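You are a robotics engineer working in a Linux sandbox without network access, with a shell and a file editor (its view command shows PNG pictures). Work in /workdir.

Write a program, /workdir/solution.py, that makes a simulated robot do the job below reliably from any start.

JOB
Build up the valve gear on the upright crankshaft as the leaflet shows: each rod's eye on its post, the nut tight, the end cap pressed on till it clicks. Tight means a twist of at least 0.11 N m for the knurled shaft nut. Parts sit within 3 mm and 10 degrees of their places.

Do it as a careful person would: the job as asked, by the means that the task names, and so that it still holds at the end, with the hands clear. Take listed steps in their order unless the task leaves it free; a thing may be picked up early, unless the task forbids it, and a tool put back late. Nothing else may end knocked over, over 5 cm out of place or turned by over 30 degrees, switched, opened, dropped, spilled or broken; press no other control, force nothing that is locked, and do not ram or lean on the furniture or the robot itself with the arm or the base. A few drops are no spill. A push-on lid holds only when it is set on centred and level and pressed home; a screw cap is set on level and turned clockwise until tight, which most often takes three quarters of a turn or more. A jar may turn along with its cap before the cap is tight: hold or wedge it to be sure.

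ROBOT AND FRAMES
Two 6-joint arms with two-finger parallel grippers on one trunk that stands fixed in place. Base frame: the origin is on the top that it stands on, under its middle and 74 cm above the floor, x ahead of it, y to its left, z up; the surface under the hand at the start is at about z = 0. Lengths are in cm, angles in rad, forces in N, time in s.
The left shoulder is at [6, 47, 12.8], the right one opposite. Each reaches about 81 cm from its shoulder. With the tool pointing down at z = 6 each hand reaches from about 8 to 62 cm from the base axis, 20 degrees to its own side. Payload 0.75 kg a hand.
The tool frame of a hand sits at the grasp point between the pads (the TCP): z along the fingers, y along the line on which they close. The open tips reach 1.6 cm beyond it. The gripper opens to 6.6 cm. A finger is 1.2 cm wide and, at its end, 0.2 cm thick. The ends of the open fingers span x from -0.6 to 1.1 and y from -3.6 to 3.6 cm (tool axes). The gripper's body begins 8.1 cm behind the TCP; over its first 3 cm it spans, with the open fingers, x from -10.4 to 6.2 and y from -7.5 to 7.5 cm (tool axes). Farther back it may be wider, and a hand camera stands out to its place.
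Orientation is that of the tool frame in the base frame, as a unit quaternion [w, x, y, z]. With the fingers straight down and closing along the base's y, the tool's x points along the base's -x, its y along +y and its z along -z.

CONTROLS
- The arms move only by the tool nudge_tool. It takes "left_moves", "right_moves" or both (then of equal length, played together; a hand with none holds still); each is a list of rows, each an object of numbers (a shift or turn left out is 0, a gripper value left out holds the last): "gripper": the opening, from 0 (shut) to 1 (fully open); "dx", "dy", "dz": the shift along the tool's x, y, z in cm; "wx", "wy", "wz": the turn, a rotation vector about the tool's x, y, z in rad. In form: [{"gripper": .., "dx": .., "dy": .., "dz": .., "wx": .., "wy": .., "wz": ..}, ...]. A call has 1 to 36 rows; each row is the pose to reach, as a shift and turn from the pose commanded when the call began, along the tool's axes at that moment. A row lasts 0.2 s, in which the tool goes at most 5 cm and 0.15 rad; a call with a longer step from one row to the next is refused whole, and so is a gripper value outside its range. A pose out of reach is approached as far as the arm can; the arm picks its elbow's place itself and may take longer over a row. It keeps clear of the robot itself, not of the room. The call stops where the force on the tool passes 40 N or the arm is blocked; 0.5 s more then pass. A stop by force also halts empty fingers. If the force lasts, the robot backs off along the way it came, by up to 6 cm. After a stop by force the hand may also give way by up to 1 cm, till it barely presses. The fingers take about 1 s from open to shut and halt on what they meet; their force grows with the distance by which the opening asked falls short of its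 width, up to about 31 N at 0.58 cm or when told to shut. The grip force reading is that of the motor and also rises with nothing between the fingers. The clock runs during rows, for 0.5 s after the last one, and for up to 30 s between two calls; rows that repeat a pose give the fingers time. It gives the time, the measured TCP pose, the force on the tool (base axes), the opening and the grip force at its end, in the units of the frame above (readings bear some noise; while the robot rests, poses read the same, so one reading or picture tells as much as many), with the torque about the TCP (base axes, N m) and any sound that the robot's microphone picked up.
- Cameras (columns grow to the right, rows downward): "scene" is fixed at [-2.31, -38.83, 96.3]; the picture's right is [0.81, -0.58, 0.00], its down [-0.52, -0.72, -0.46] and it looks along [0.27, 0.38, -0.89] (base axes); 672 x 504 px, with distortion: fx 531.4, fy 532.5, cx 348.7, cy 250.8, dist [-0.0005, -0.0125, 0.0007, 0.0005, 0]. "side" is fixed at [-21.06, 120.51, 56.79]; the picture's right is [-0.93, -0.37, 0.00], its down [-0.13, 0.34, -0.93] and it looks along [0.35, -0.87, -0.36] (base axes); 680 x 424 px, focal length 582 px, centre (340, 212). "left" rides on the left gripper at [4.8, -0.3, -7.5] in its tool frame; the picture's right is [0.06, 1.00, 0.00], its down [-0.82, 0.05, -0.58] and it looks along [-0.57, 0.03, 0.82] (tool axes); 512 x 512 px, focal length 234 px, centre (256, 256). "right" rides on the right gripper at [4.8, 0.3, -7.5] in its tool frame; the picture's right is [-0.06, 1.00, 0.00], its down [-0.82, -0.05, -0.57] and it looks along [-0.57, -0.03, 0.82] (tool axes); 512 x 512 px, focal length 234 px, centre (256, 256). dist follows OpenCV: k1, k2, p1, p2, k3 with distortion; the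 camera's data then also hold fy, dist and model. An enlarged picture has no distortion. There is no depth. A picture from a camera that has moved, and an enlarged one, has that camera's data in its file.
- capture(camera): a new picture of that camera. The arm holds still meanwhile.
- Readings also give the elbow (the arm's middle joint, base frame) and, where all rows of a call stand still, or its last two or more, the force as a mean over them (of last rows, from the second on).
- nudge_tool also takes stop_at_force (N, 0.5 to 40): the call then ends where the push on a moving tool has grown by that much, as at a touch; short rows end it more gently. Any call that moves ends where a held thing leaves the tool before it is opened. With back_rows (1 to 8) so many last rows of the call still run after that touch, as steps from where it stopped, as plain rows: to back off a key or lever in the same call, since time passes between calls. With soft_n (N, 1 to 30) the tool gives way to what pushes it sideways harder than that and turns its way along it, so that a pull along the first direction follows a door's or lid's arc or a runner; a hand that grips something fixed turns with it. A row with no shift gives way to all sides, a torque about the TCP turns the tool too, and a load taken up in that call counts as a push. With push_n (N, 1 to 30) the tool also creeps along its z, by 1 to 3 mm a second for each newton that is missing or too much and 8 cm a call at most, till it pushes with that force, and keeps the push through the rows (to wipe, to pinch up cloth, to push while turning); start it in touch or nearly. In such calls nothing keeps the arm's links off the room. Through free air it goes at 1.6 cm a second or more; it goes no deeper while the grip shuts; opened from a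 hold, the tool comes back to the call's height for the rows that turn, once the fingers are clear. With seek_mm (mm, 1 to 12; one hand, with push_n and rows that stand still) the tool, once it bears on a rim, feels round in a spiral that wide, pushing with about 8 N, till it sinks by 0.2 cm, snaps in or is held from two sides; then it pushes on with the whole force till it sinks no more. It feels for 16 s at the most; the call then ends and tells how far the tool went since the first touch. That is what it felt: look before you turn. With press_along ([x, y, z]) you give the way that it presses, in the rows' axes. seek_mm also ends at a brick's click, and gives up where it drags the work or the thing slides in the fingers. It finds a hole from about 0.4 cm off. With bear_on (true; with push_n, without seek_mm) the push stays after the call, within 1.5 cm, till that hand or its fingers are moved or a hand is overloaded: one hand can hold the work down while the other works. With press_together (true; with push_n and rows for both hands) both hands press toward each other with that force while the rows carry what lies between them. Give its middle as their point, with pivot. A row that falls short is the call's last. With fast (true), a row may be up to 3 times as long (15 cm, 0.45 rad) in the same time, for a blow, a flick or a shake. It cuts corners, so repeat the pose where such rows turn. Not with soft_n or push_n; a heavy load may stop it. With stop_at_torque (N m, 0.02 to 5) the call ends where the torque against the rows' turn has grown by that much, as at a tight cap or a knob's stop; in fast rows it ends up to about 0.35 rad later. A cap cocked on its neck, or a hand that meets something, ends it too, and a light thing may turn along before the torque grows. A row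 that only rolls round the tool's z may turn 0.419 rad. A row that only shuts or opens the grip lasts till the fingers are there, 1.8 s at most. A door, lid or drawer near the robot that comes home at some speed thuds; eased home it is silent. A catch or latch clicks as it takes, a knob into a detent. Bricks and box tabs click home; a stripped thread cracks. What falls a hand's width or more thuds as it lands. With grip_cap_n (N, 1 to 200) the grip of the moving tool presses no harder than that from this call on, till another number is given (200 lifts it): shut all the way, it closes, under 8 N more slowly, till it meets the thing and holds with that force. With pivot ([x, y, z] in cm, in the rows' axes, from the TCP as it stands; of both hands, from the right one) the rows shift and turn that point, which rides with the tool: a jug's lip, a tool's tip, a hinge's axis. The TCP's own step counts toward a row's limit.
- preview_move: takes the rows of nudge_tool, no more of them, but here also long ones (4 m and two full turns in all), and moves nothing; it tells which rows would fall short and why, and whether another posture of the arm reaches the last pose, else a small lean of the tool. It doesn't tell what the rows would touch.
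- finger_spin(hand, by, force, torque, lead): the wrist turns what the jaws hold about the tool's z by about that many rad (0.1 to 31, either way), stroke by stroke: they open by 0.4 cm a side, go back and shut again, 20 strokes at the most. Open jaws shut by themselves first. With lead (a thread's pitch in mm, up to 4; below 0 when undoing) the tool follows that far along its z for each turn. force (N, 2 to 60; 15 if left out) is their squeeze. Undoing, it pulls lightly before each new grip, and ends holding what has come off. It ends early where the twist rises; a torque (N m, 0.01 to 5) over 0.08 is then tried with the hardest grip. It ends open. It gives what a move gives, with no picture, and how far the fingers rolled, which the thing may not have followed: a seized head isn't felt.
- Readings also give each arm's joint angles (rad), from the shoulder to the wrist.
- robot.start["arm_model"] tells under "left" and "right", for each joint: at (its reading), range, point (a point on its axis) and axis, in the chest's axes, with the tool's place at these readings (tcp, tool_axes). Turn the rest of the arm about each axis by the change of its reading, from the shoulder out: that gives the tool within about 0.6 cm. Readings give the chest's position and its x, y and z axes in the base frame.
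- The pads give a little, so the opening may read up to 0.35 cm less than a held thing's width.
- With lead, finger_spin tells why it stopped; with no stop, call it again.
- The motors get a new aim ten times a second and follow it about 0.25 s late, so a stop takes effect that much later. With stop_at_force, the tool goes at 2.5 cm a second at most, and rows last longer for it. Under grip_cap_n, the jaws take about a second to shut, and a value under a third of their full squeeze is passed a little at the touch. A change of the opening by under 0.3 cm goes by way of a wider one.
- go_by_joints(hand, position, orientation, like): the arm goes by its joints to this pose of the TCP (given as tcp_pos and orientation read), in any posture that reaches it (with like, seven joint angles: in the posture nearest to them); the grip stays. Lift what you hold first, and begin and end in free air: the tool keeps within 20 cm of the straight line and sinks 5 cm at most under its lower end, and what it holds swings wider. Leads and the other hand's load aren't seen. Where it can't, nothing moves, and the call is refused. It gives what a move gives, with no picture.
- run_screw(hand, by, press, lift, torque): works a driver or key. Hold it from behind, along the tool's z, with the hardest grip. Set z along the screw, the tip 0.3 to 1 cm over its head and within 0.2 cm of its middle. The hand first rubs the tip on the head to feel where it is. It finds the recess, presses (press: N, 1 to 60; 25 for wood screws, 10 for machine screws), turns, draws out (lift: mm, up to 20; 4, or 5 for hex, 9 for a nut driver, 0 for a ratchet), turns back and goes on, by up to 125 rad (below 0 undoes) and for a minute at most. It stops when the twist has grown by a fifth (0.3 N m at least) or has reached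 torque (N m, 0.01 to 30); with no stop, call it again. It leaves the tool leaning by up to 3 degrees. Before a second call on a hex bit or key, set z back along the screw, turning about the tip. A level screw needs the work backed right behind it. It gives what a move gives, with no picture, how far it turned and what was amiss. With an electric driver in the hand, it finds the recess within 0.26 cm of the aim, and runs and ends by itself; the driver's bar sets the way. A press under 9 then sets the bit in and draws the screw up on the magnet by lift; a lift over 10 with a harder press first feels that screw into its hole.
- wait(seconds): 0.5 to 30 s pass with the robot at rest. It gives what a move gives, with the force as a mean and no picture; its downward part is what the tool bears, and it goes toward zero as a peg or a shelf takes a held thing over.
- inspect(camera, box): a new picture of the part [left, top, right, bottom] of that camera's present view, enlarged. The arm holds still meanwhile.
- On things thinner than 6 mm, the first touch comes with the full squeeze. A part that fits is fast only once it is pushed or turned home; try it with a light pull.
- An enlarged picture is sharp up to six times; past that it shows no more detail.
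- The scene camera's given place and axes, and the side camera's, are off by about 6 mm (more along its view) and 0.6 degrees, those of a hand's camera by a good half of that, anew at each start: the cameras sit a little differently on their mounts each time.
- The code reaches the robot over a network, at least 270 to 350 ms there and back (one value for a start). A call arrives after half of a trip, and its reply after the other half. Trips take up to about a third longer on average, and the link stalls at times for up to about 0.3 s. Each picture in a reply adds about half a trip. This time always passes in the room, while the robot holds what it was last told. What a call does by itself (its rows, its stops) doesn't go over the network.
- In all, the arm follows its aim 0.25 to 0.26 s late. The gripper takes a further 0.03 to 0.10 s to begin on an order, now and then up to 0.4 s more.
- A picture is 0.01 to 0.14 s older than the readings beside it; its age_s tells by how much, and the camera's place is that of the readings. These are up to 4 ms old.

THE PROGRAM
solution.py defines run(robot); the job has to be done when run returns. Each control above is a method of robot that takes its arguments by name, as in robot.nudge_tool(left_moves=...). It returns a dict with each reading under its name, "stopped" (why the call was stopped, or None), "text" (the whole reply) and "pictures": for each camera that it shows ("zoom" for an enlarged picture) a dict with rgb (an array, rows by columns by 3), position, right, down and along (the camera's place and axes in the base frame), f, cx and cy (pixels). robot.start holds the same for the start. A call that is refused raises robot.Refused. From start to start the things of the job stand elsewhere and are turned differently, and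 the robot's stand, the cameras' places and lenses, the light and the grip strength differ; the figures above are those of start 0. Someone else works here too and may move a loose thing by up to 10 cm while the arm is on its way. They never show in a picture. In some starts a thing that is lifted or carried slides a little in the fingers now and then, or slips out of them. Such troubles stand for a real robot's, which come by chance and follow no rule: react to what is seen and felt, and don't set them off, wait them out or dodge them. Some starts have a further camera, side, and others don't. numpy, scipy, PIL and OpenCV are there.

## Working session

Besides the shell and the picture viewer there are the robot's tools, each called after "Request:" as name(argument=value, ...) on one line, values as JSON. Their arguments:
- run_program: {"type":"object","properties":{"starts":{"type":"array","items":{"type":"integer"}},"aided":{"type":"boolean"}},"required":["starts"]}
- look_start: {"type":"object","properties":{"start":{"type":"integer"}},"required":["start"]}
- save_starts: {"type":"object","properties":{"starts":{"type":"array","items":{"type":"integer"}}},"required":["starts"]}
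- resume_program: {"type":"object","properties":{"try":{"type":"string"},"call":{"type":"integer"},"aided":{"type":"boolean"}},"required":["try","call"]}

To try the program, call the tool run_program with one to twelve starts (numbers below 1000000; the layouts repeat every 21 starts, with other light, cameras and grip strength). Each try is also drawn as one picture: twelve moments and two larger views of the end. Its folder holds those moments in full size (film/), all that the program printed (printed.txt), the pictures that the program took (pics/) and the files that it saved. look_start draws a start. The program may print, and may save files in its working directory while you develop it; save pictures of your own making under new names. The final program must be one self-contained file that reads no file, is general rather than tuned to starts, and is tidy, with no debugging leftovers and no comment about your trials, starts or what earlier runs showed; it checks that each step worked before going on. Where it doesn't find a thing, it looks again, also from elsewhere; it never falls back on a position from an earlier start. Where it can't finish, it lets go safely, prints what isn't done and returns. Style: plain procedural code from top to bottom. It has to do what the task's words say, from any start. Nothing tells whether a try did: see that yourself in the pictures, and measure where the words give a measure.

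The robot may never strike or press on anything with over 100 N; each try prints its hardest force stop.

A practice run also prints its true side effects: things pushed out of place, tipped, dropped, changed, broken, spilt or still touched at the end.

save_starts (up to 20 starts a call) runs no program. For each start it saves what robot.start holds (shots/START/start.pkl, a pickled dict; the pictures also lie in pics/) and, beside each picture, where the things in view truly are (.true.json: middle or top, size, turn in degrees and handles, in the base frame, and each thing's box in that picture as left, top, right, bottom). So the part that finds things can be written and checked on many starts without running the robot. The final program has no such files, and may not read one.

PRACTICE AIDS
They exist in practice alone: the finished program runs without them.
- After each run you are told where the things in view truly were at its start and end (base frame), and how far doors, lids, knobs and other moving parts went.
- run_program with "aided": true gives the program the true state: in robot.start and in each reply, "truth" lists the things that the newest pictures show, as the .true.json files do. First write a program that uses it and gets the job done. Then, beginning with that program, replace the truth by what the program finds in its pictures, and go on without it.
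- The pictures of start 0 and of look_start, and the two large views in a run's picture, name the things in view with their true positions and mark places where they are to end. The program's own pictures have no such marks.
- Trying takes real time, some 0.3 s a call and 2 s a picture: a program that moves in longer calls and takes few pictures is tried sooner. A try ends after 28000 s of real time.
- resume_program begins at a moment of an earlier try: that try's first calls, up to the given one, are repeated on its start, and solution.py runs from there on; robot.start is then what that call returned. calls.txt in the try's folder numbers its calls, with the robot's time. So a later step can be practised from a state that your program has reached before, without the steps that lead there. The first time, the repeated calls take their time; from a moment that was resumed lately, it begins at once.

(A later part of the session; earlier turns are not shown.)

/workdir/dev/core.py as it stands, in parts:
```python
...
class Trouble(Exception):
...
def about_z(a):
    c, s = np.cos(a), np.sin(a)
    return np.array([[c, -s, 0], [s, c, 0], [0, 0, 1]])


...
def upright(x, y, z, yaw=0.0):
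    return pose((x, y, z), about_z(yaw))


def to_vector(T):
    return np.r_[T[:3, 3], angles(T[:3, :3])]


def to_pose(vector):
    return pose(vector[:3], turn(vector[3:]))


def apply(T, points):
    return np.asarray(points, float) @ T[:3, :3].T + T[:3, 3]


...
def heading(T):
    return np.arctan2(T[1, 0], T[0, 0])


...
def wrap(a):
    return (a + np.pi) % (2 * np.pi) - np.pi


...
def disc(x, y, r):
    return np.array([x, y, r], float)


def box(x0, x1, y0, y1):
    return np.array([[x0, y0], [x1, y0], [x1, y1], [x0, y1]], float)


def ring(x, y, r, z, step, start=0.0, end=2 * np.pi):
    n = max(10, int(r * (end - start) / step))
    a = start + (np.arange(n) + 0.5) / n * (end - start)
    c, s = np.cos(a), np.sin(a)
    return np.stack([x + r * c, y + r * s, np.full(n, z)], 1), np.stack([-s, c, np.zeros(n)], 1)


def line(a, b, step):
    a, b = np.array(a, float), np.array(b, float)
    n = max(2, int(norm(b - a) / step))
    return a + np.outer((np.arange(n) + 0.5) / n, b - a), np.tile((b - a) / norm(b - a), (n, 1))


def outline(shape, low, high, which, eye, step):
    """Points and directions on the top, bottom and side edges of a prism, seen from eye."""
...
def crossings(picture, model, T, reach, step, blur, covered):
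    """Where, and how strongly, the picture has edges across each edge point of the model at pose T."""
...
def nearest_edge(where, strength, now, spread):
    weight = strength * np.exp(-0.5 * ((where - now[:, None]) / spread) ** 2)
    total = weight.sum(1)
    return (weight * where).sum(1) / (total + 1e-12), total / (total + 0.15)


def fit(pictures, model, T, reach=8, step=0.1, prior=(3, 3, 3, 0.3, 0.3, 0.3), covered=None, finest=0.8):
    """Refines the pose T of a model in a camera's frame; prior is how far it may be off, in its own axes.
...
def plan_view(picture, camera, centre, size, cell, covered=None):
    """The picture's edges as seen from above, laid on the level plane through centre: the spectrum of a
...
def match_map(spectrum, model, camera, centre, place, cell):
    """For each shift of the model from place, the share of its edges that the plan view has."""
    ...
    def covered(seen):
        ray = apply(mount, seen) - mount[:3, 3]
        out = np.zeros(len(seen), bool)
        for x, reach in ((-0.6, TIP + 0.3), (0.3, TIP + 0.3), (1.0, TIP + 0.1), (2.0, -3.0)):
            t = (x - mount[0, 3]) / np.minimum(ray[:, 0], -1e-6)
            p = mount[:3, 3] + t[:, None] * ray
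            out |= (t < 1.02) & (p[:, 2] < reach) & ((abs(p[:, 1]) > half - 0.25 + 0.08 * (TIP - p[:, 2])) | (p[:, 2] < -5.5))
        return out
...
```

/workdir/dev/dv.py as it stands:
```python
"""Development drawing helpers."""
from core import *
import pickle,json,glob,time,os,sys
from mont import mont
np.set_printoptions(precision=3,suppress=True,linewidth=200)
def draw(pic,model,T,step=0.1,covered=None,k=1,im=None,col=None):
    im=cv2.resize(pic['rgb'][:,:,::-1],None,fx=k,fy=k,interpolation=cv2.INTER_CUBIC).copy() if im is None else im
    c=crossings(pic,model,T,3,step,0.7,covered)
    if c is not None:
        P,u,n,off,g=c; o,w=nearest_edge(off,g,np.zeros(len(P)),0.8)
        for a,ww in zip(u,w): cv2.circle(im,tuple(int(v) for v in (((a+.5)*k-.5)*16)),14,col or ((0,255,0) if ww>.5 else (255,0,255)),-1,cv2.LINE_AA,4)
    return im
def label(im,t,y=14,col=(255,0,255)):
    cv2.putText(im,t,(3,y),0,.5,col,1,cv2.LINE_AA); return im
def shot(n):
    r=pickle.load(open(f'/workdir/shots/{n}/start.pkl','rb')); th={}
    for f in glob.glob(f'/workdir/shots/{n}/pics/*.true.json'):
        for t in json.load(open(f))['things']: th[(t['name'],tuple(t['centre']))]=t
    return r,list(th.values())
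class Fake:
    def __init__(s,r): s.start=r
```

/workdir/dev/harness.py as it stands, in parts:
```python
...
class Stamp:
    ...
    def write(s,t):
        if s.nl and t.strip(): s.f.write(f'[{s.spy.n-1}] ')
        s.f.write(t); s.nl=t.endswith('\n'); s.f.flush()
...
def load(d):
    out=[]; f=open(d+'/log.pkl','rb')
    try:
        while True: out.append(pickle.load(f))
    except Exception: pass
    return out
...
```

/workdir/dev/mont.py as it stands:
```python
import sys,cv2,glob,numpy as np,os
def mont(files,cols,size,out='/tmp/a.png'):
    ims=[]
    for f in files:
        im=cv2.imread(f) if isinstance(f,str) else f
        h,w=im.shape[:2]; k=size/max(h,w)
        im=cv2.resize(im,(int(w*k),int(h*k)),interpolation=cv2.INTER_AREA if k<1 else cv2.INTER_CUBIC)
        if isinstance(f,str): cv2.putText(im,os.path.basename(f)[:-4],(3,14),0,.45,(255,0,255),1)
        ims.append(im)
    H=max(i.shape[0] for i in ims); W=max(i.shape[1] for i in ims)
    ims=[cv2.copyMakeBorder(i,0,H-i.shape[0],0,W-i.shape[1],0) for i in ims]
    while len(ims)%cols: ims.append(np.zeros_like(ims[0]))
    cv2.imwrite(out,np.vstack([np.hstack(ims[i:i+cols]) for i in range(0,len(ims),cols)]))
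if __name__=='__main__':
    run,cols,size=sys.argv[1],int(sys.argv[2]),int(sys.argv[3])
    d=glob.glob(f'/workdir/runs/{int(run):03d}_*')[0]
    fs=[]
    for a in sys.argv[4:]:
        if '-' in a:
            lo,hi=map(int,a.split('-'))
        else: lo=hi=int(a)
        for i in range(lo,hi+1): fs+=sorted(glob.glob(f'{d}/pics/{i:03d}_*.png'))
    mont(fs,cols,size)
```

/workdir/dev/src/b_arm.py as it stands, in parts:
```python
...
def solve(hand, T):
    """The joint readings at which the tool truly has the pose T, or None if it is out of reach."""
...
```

View /tmp/a.png

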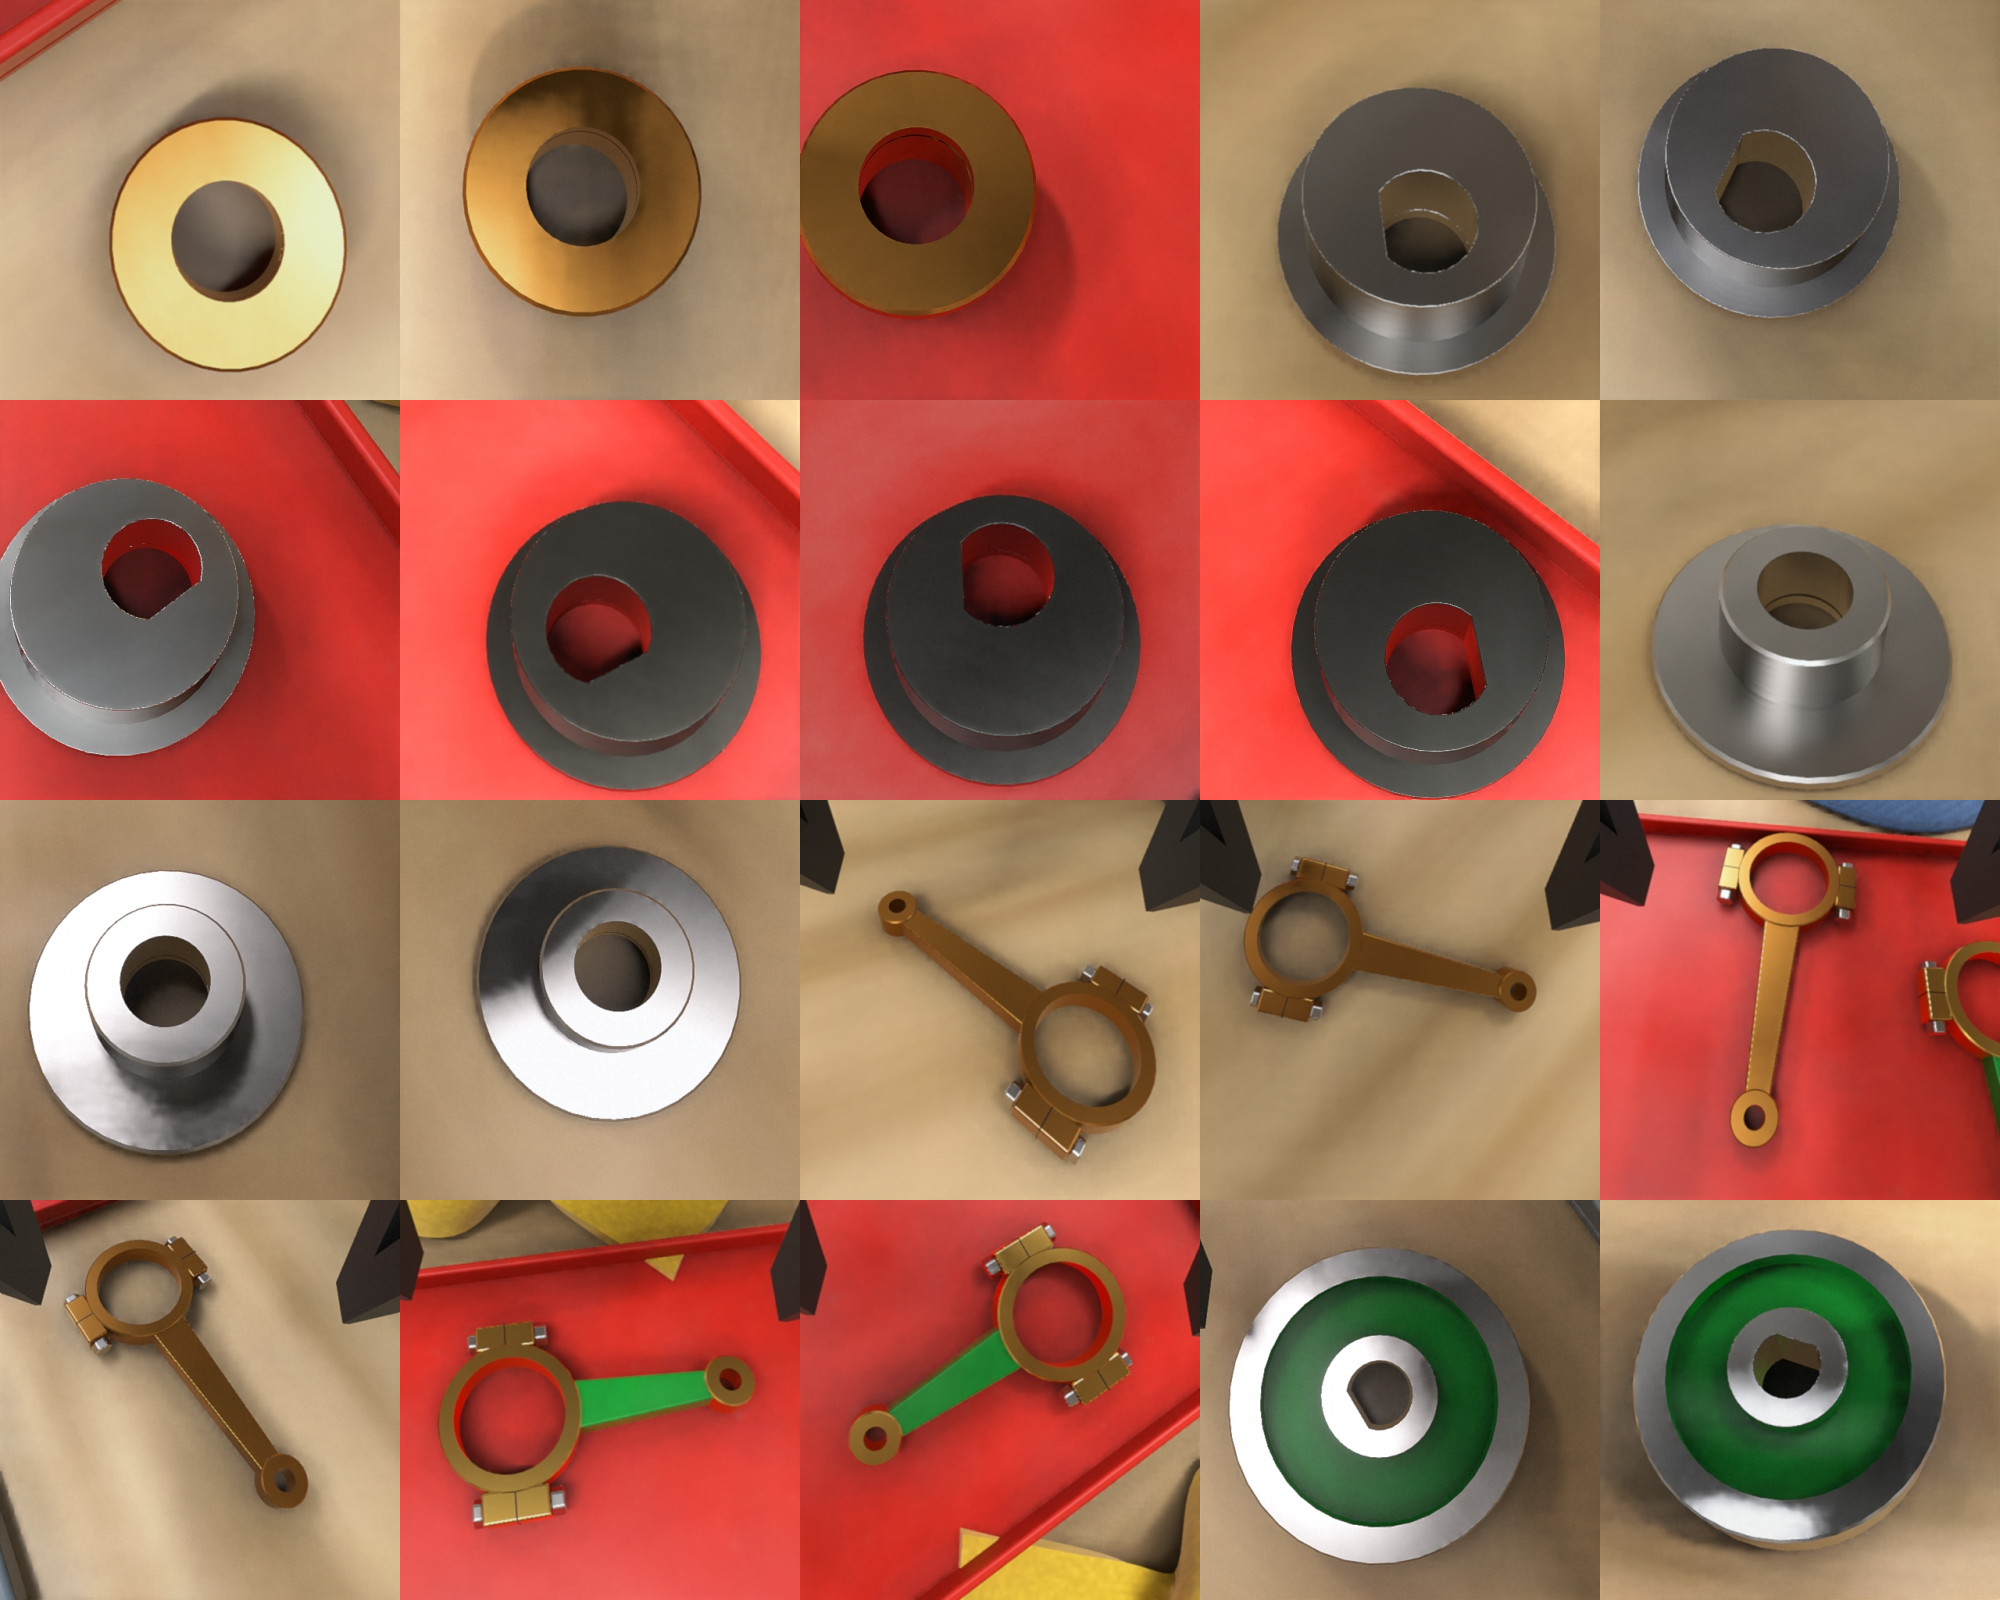

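```bash
cd /workdir; cat >> dev/dv.py <<'E'
from scipy.spatial import cKDTree
def all_edges(model,eye,step):
    pieces=[p for s in model['solids'] for p in outline(*s,eye,step)]
    for m in model['marks']: pieces.append(ring(*m[:4],step,*m[4:]) if np.ndim(m[0])==0 else line(*m,step))
    return np.vstack([p for p,_ in pieces])
def ba(views,make,par,free,sigs,step=0.06,psd=0.3):
    """views: dicts with pics, T, T0, prior, covered."""
    par=dict(par); K=len(free)
    for sig in sigs:
        H=np.eye(K)/psd**2; b=np.zeros(K); keep=[]; allw=[]
        for v in views:
            mk=v.get('make',make); model=mk(par); pert=[mk({**par,k:par[k]+1e-6}) for k in free]
            T=v['T']; eye=inv(T)[:3,3]; P0=all_edges(model,eye,step); tree=cKDTree(P0)
            disp=[all_edges(m,eye,step) for m in pert]; disp=np.array([(d-P0)/1e-6 if len(d)==len(P0) else 0*P0 for d in disp])
            W=1/np.square(v['prior']); A=np.diag(W); B=np.zeros((6,K)); a=-W*to_vector(inv(v['T0'])@T); ws=[]
            for p in v['pics']:
                c=crossings(p,model,T,int(max(3,sig*2.5)),step,0.7,v.get('covered'))
                if c is None: continue
                P,u,n,off,g=c; idx=tree.query(P)[1]; C=apply(T,P); o,w=nearest_edge(off,g,np.zeros(len(P)),sig); allw.append(w); ws.append(w)
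                q=np.c_[n,-(n*C[:,:2]).sum(1)/C[:,2]]*(p['f']/C[:,2:])@T[:3,:3]
                J=np.c_[q,np.cross(P,q)]; Jp=np.einsum('knd,nd->nk',disp[:,idx],q); k=w/(2*sig)**2
                A+=J.T@(J*k[:,None]); B+=J.T@(Jp*k[:,None]); a+=J.T@(k*o); H+=Jp.T@(Jp*k[:,None]); b+=Jp.T@(k*o)
            v['score']=np.concatenate(ws).mean() if ws else 0
            Ai=inv(A); H-=B.T@Ai@B; b-=B.T@Ai@a; keep.append((Ai,B,a))
        d=np.linalg.solve(H,b)
        for k,x in zip(free,d): par[k]+=x
        for v,(Ai,B,a) in zip(views,keep): v['T']=v['T']@to_pose(Ai@(a-B@d))
    sd=np.sqrt(np.diag(inv(H)))
    print('score %.3f'%np.concatenate(allw).mean(),' '.join(f'{k}={par[k]:.3f}({s:.3f})' for k,s in zip(free,sd)))
    return par
E
cat > dev/parts_ba.py <<'E'
from dv import *
def drum(x,y,r,z0,z1,c=0,which='tbs'):
    return [(disc(x,y,r),z0,z1-c,which)]+([(disc(x,y,r-c),z1-c,z1,'t')] if c else [])
def bore(r,z,flat=None):
    if flat is None: return [(0,0,r,z)]
    h=np.arccos(flat/r); w=r*np.sin(h)
    return [(0,0,r,z,np.pi+h,3*np.pi-h),((-flat,-w,z),(-flat,w,z))]
def sheave(way):
    return lambda p:dict(solids=drum(way[0]*p['e'],way[1]*p['e'],p['R'],0,p['t'],0,'tb')+drum(way[0]*p['e'],way[1]*p['e'],p['r'],p['t'],p['h']),marks=bore(p['b'],p['h'],p['f']))
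def rod(p):
    L=p['L']; sh=np.array([[1.7,-p['w0']],[L-0.5,-p['w1']],[L-0.5,p['w1']],[1.7,p['w0']]])
    return dict(solids=drum(0,0,p['R'],0,p['h'],0,'tb')+drum(L,0,p['r'],0,p['h'],0,'tb')+[(sh,0,p['hs'],'t')]+[(box(-p['lx'],p['lx'],*sorted([s*1.5,s*p['ly']])),0.1,p['hl'],'t') for s in(1,-1)],marks=[(0,0,p['b'],p['h']),(L,0,p['be'],p['h'])])
SH=dict(e=.5,R=1.75,t=.25,r=1.45,h=1.2,b=.63,f=.49)
RD=dict(R=1.85,r=.65,h=.9,hs=.85,w0=.62,w1=.37,lx=.8,ly=2.4,hl=.8,b=1.48,be=.28)
M={'bush':(lambda p:dict(solids=drum(0,0,p['r'],0,p['t'],0,'bs')+drum(0,0,p['R'],p['t'],p['h'],p['c'],'tb'),marks=bore(p['b'],p['h'])),dict(r=.95,t=.9,R=1.3,h=1.2,c=.03,b=.63),'r t c b'),
'bright':(sheave((0,1)),SH,'e t r h b f'),'black ecc':(sheave((0,-1)),SH,'e t r h b f'),'brass':(sheave((1,0)),SH,'e t r h b f'),
'collar':(lambda p:dict(solids=drum(0,0,p['R'],0,p['t'],p['c0'],'tb')+drum(0,0,p['r'],p['t'],p['h'],p['c']),marks=bore(p['b'],p['h'])),dict(r=1.1,t=.25,R=2.,h=1.1,c=.04,c0=.04,b=.63),'r t h c c0 b'),
'flywheel':(lambda p:dict(solids=drum(0,0,p['R'],0,p['h']),marks=[(0,0,p['ri'],p['h']),(0,0,p['r'],p['hh'])]+bore(p['b'],p['hh'],p['f'])),dict(R=2.85,h=1.4,ri=2.25,r=1.1,hh=1.4,b=.63,f=.49),'h ri r b f'),
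'coupling':(lambda p:dict(solids=drum(0,0,p['R'],0,p['h']),marks=bore(p['b'],p['h'],p['f'])+[(0,s*p['d'],p['rd'],p['h']) for s in(1,-1)]),dict(R=1.5,h=1.,b=.63,f=.49,d=1.2,rd=.16),'h b f d rd'),
'nut':(lambda p:dict(solids=drum(0,0,p['R'],0,p['h']),marks=bore(p['b'],p['h'])),dict(R=1.12,h=1.2,b=.42),'h b'),
'strap':(rod,dict(RD,L=7.1),'R r h hs w0 w1 lx ly hl b be'),'green':(rod,dict(RD,L=5.7),'R r h hs w0 w1 lx ly hl b be')}
if __name__=='__main__':
    S=[s for n in (0,2,10) for s in pickle.load(open(f'/workdir/runs/009_start{n}/shots.pkl','rb')) if not isinstance(s['what'],str)]
    ims=[]
    for key in sys.argv[1:] or M:
        make,par,free=M[key]; views=[]; model=make(par)
        for s in S:
            t=s['what']
            if key not in t['name']: continue
            z=0.4 if t['foot_top_z'][0]>.2 else 0; c=np.array([*t['centre'][:2],z+par['h']]); p=s['pic']; C=s['cam']
            cell=0.05 if t['size'][0]<6 else 0.1; F=plan_view(p,C,c,160,cell); k=fft.fftfreq(160)**2; F=F*np.exp(-20*(k[:,None]+k)).astype(np.float32)
            best=[]
            for yaw in np.radians(np.arange(0,360,4)) if key not in('bush','collar','nut') else [0]:
                off=about_z(yaw)[:,0]*(par['L']/2-.6 if 'L' in par else 0)
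                m=match_map(F,model,C,c,upright(c[0]-off[0],c[1]-off[1],z,yaw),cell); i,j=np.unravel_index(m.argmax(),m.shape)
                best.append((m.max(),c[0]-off[0]+(j-80)*cell,c[1]-off[1]+(i-80)*cell,z,yaw))
            b=max(best); T0=inv(C)@upright(*b[1:]); prior=(.3,.3,.2,.008,.008,.1)
            T,sc,_=fit([p],model,T0,6,0.06,prior,finest=2)
            views.append(dict(pics=[p],T=T,T0=T0,prior=prior,C=C,t=t,m=b[0]))
        print(key,end=' '); par=ba(views,make,par,free.split(),[3,2,2,1.5,1.5,1,1,1,.8,.8,.8])
        print('   ',[(round(float(v['score']),2),round(float(to_vector(inv(v['T0'])@v['T'])[2]),2),int(np.degrees(wrap(heading(v['C']@v['T'])-np.radians(v['t']['yaw']))))) for v in views][:9])
        ims+=[draw(v['pics'][0],make(par),v['T'],0.08) for v in views[1:5:2]]
    mont(ims,5,400)
E
cd dev; python3 parts_ba.py
```

```text
bush score 0.837 r=0.950(0.300) t=0.938(0.011) c=0.038(0.001) b=0.619(0.001)
    [(0.84, -0.12, 37), (0.82, 0.04, -66), (0.85, 0.03, -67), (0.83, 0.07, 35), (0.84, 0.07, 34), (0.84, -0.03, 35)]
bright score 0.833 e=0.402(0.001) t=0.015(0.006) r=1.396(0.001) h=1.034(0.006) b=0.620(0.001) f=0.481(0.002)
    [(0.81, 0.01, 89), (0.82, 0.16, 89), (0.83, 0.17, 89), (0.85, 0.28, 90), (0.84, 0.21, 90), (0.85, 0.26, 89)]
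black ecc score 0.844 e=0.401(0.001) t=0.010(0.008) r=1.400(0.001) h=1.009(0.008) b=0.625(0.001) f=0.488(0.002)
    [(0.83, 0.09, 88), (0.85, 0.04, 90), (0.83, 0.2, 89), (0.85, 0.19, 89), (0.85, 0.27, 90), (0.85, 0.23, 89), (0.85, 0.28, 91)]
brass score 0.833 e=0.404(0.002) t=0.200(0.005) r=1.407(0.001) h=1.189(0.005) b=0.629(0.001) f=0.490(0.003)
    [(0.83, -0.07, 90), (0.84, -0.07, 91), (0.83, -0.11, 90), (0.83, -0.14, 91), (0.84, -0.15, 90), (0.83, -0.06, 90)]
collar score 0.792 r=1.121(0.001) t=0.349(0.005) h=1.272(0.006) c=0.042(0.001) c0=0.000(0.001) b=0.628(0.001)
    [(0.62, -0.29, -73), (0.81, -0.22, -73), (0.83, -0.4, -61), (0.81, -0.13, -62), (0.84, -0.4, -61), (0.8, -0.37, 148), (0.84, -0.44, 149), (0.84, -0.39, 149), (0.8, -0.34, 68)]
flywheel score 0.818 h=1.665(0.021) ri=2.267(0.001) r=1.115(0.300) b=0.623(0.300) f=0.490(0.300)
    [(0.84, -0.45, 88), (0.82, -0.48, 97), (0.8, -0.24, 93), (0.83, -0.46, 99), (0.81, -0.45, 99)]
coupling score 0.844 h=1.013(0.015) b=0.623(0.001) f=0.484(0.002) d=1.223(0.002) rd=0.164(0.001)
    [(0.85, -0.07, 90), (0.85, -0.07, 90), (0.84, 0.06, 90), (0.85, -0.04, 90), (0.84, 0.21, 89), (0.84, 0.21, 89)]
nut score 0.577 h=1.061(0.013) b=0.431(0.001)
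    [(0.58, 0.13, 90), (0.58, 0.25, 90), (0.56, 0.22, 91), (0.55, 0.2, 96), (0.58, 0.14, 97), (0.58, 0.16, 96), (0.58, 0.35, 153), (0.6, 0.31, 153), (0.59, 0.34, 152)]
strap score 0.833 R=1.778(0.001) r=0.639(0.001) h=0.868(0.010) hs=0.768(0.011) w0=0.562(0.002) w1=0.332(0.002) lx=0.764(0.002) ly=2.337(0.002) hl=0.826(0.011) b=1.400(0.001) be=0.281(0.002)
    [(0.79, 0.07, 0), (0.83, 0.08, 0), (0.81, 0.04, 0), (0.82, 0.12, 0), (0.83, 0.11, 0), (0.82, 0.11, 0), (0.83, 0.26, 0), (0.85, 0.18, 0), (0.84, 0.17, 0)]
green score 0.818 R=1.782(0.001) r=0.634(0.001) h=0.824(0.012) hs=0.717(0.014) w0=0.580(0.003) w1=0.349(0.003) lx=0.774(0.002) ly=2.345(0.003) hl=0.783(0.014) b=1.395(0.001) be=0.281(0.002)
    [(0.8, 0.16, 0), (0.82, 0.16, 0), (0.81, 0.14, 0), (0.82, 0.37, 0), (0.83, 0.37, 0), (0.82, 0.42, 0), (0.83, 0.22, 0), (0.82, 0.19, 0)]
```

View /tmp/a.png

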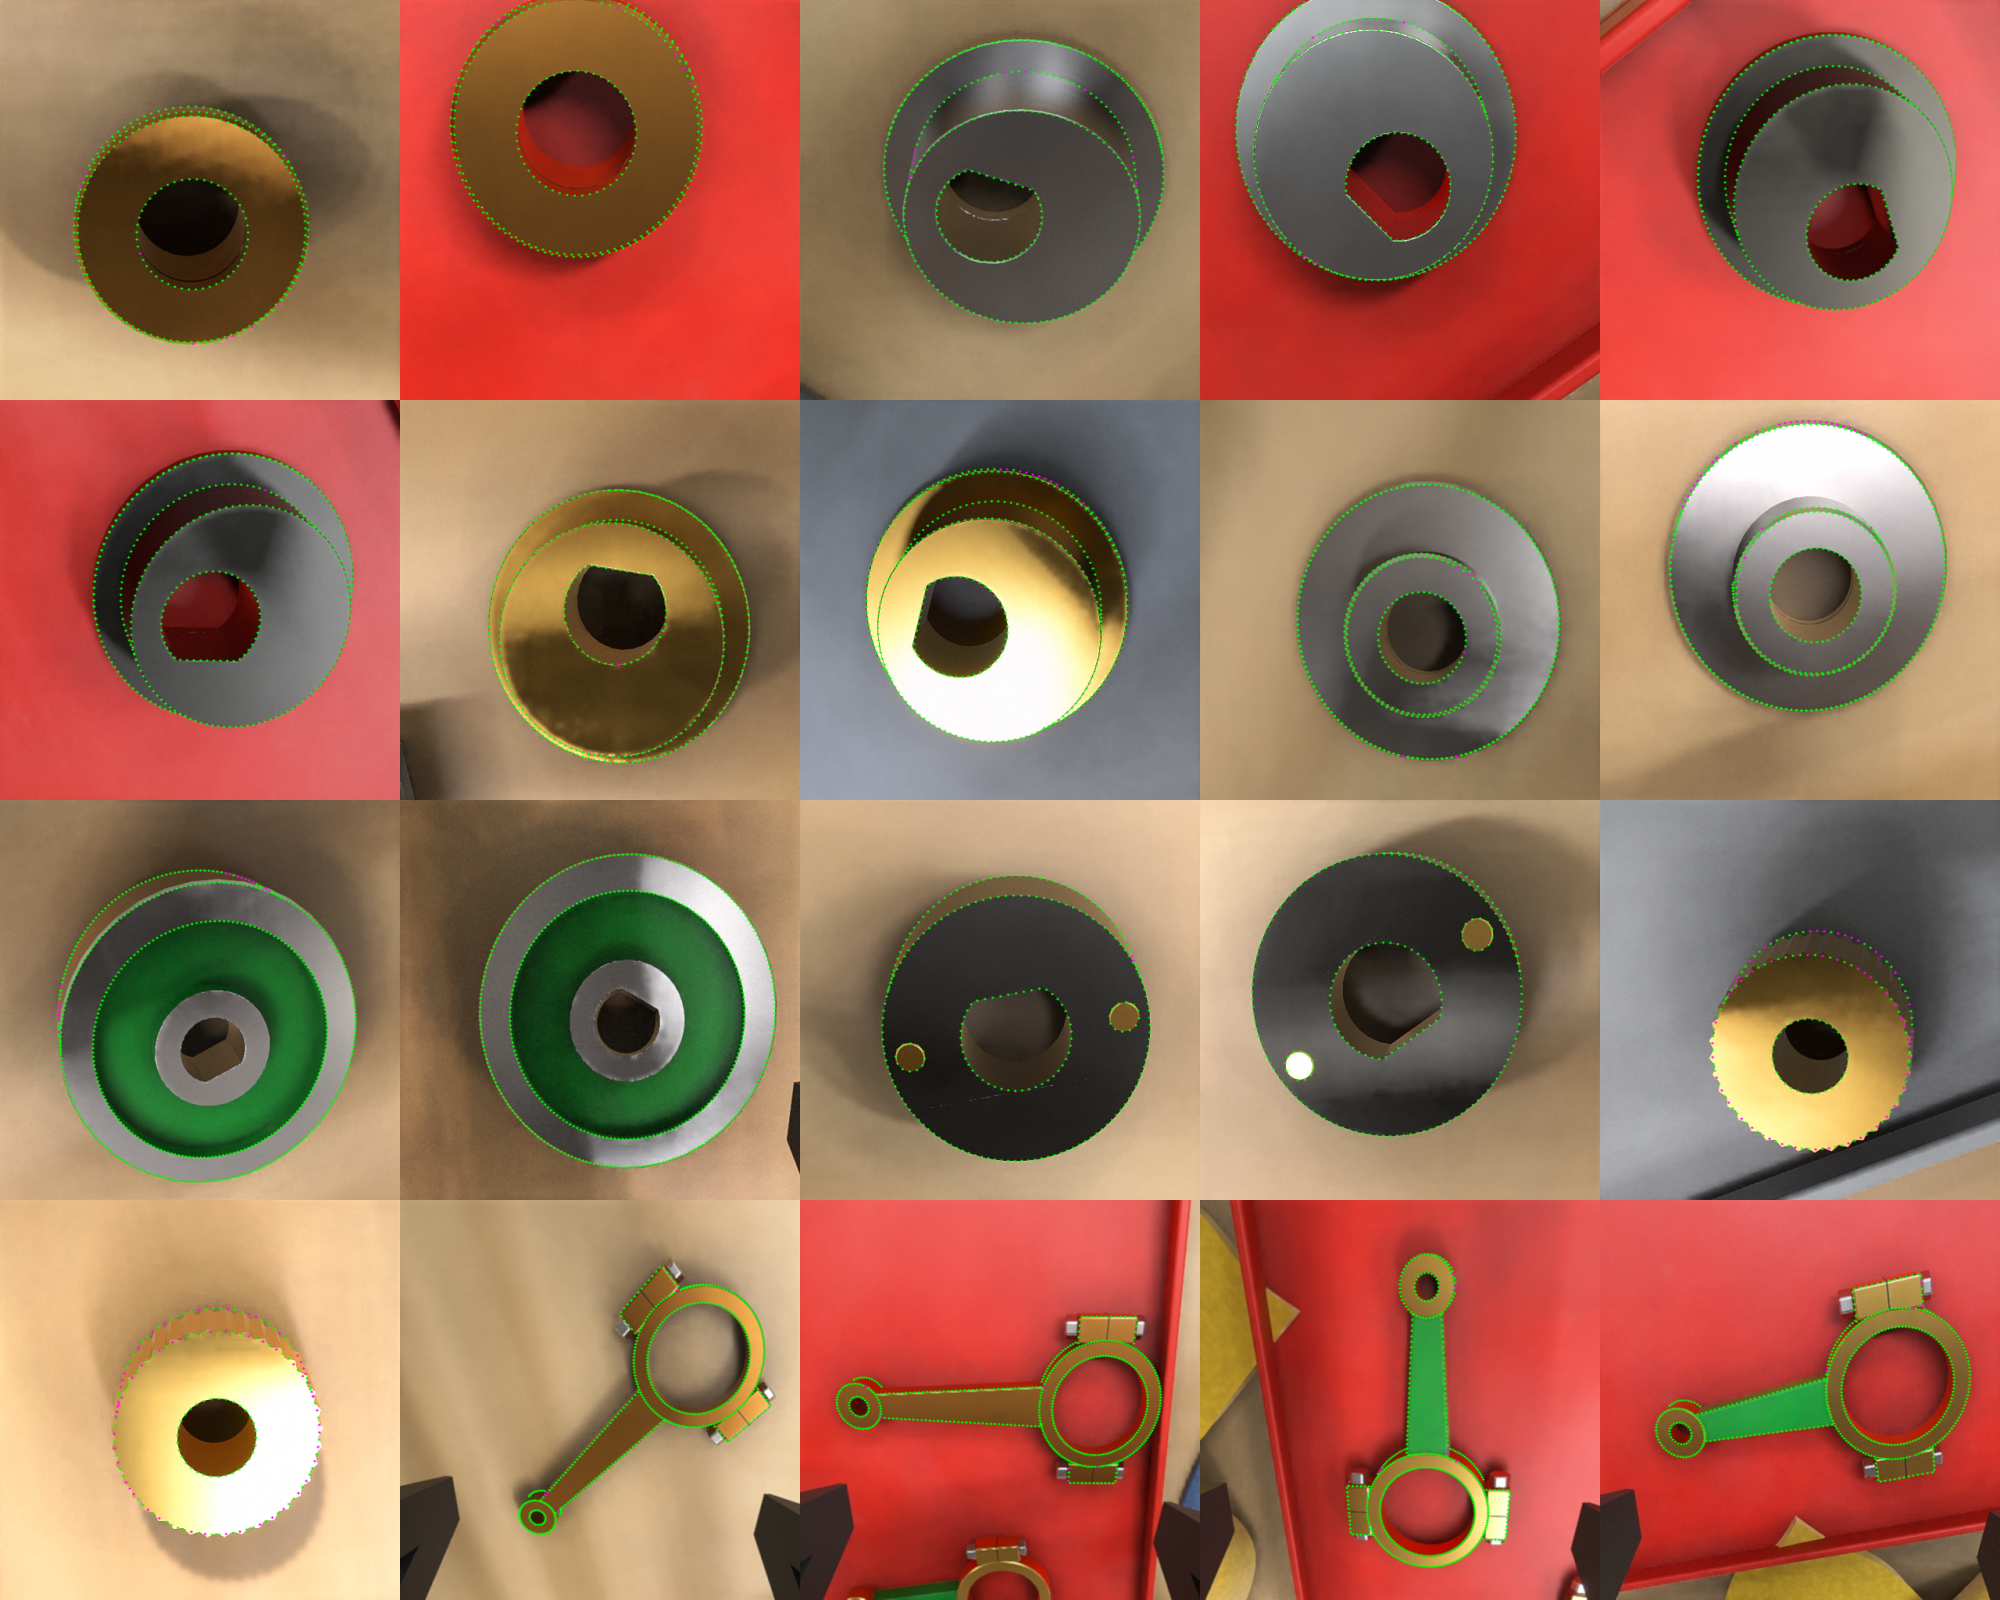

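```bash
cd /workdir/dev; python3 - <<'E'
s=open('parts_ba.py').read()
s=s.replace("SH=dict(e=.5,R=1.75,t=.25,r=1.45,h=1.2,b=.63,f=.49)","SH=dict(e=.4,R=1.75,t=.2,r=1.4,h=1.2,b=.625,f=.487)").replace("'e t r h b f'","'e r b f t'").replace("0,p['t'],0,'tb')+drum(way","0,p['t'],0,'t')+drum(way")
s=s.replace("RD=dict(R=1.85,r=.65,h=.9,hs=.85,w0=.62,w1=.37,lx=.8,ly=2.4,hl=.8,b=1.48,be=.28)","RD=dict(R=1.8,r=.65,h=.9,hs=.8,w0=.57,w1=.34,lx=.78,ly=2.37,hl=.85,b=1.42,be=.285)").replace("L=7.1","L=7.2").replace("L=5.7","L=5.8").replace("'R r h hs w0","'R r hs w0")
s=s.replace("dict(r=1.1,t=.25,R=2.,h=1.1,c=.04,c0=.04,b=.63),'r t h c c0 b'","dict(r=1.1,t=.2,R=2.,h=1.1,c=.04,c0=.04,b=.625),'r t c c0 b'").replace("p['c0'],'tb')","p['c0'],'t')")
s=s.replace("solids=drum(0,0,p['R'],0,p['h']),marks=[(0,0,p['ri'],p['h']),(0,0,p['r'],p['hh'])]+bore(p['b'],p['hh'],p['f'])),dict(R=2.85,h=1.4,ri=2.25,r=1.1,hh=1.4,b=.63,f=.49),'h ri r b f'","solids=drum(0,0,p['R'],0,p['h'],p['c'],'t'),marks=[(0,0,p['ri'],p['h']),(0,0,p['r'],p['hh']+.001)]+bore(p['b'],p['hh']+.001,p['f'])),dict(R=2.85,h=1.4,ri=2.25,r=1.1,hh=1.4,b=.625,f=.487,c=.04),'c hh ri r b f'")
s=s.replace("dict(R=1.12,h=1.2,b=.42),'h b'","dict(R=1.11,h=1.2,b=.425),'b'").replace("'h b f d rd'","'b f d rd'")
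open('parts_ba.py','w').write(s)
E
python3 parts_ba.py; cat > /tmp/t5.py <<'E'
import sys; sys.path.insert(0,'/workdir/dev')
from dv import *
S=[s for n in (0,2,10) for s in pickle.load(open(f'/workdir/runs/009_start{n}/shots.pkl','rb'))]
ims=[s['pic']['rgb'][:,:,::-1].copy() for s in S if s['what']=='fingers'][:4]
ims=[np.clip((i/255.)**0.6*255,0,255).astype(np.uint8) for i in ims]
ims+=[s['pic']['rgb'][::-1,::-1,::-1].copy() for s in S if s['what']!='fingers' and 'cap' in s['what']['name']][1:5]
mont(ims,4,512)
for s in S[:4]: print(s['pic']['f'],s['pic']['cx'],s['pic']['cy'],s['width'],s['errors'][6:])
E
python3 /tmp/t5.py
```

```text
bush score 0.837 r=0.950(0.300) t=0.938(0.011) c=0.038(0.001) b=0.619(0.001)
    [(0.84, -0.12, 37), (0.82, 0.04, -66), (0.85, 0.03, -67), (0.83, 0.07, 35), (0.84, 0.07, 34), (0.84, -0.03, 35)]
bright score 0.832 e=0.401(0.001) r=1.396(0.001) b=0.620(0.001) f=0.481(0.002) t=0.184(0.005)
    [(0.81, -0.14, 89), (0.82, 0.01, 89), (0.83, 0.01, 89), (0.85, 0.11, 90), (0.84, 0.05, 90), (0.85, 0.09, 89)]
black ecc score 0.842 e=0.401(0.001) r=1.400(0.001) b=0.625(0.001) f=0.488(0.002) t=0.202(0.006)
    [(0.82, -0.1, 88), (0.84, -0.15, 90), (0.83, 0.02, 89), (0.85, -0.0, 89), (0.85, 0.08, 90), (0.85, 0.04, 89), (0.85, 0.1, 91)]
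brass score 0.843 e=0.403(0.002) r=1.407(0.001) b=0.629(0.001) f=0.490(0.003) t=0.211(0.004)
    [(0.83, -0.09, 90), (0.84, -0.08, 91), (0.85, -0.11, 90), (0.85, -0.14, 91), (0.85, -0.16, 90), (0.84, -0.07, 90)]
collar score 0.829 r=1.124(0.001) t=0.187(0.003) c=0.043(0.001) c0=0.000(0.001) b=0.629(0.001)
    [(0.81, -0.29, -72), (0.81, -0.06, -73), (0.86, -0.24, -61), (0.85, 0.04, -61), (0.85, -0.23, -61), (0.82, -0.21, 148), (0.86, -0.27, 149), (0.84, -0.23, 149), (0.83, -0.16, 68)]
flywheel score 0.821 c=0.000(0.001) hh=1.397(0.300) ri=2.256(0.300) r=1.112(0.300) b=0.620(0.300) f=0.487(0.300)
    [(0.83, -0.16, 89), (0.78, -0.19, 88), (0.82, 0.02, 94), (0.84, -0.16, 103), (0.84, -0.2, 99)]
coupling score 0.844 b=0.623(0.001) f=0.484(0.002) d=1.223(0.002) rd=0.164(0.001)
    [(0.85, -0.06, 90), (0.85, -0.05, 90), (0.84, 0.08, 90), (0.85, -0.02, 90), (0.84, 0.23, 89), (0.84, 0.22, 89)]
nut score 0.569 b=0.428(0.001)
    [(0.56, 0.09, 90), (0.55, 0.21, 91), (0.57, 0.19, 90), (0.53, 0.16, 97), (0.58, 0.08, 97), (0.59, 0.12, 96), (0.57, 0.26, 152), (0.59, 0.26, 152), (0.58, 0.3, 153)]
strap score 0.832 R=1.801(0.001) r=0.645(0.001) hs=0.793(0.006) w0=0.572(0.002) w1=0.336(0.002) lx=0.775(0.002) ly=2.369(0.002) hl=0.856(0.007) b=1.418(0.001) be=0.284(0.002)
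    [(0.79, -0.14, 0), (0.83, -0.13, 0), (0.81, -0.17, 0), (0.82, -0.11, 0), (0.83, -0.12, 0), (0.82, -0.13, 0), (0.83, 0.05, 0), (0.85, -0.05, 0), (0.83, -0.05, 0)]
green score 0.815 R=1.803(0.001) r=0.633(0.001) hs=0.770(0.008) w0=0.591(0.003) w1=0.355(0.003) lx=0.787(0.003) ly=2.382(0.003) hl=0.851(0.008) b=1.416(0.001) be=0.286(0.002)
    [(0.8, -0.11, 0), (0.81, -0.14, 0), (0.8, -0.17, 0), (0.82, 0.1, 0), (0.82, 0.1, 0), (0.81, 0.14, 0), (0.83, -0.07, 0), (0.82, -0.09, 0)]
234.0 256.0 256.0 6.6 [-0.076  0.297 -0.142 -0.001  0.002  0.   ]
458.1 275.8 300.1 6.6 [-0.076  0.297 -0.142 -0.001  0.002  0.   ]
234.0 256.0 256.0 1.95 [-0.076  0.297 -0.142 -0.001  0.002  0.   ]
985.5 292.2 351.2 1.95 [-0.076  0.297 -0.142 -0.001  0.002  0.   ]
```

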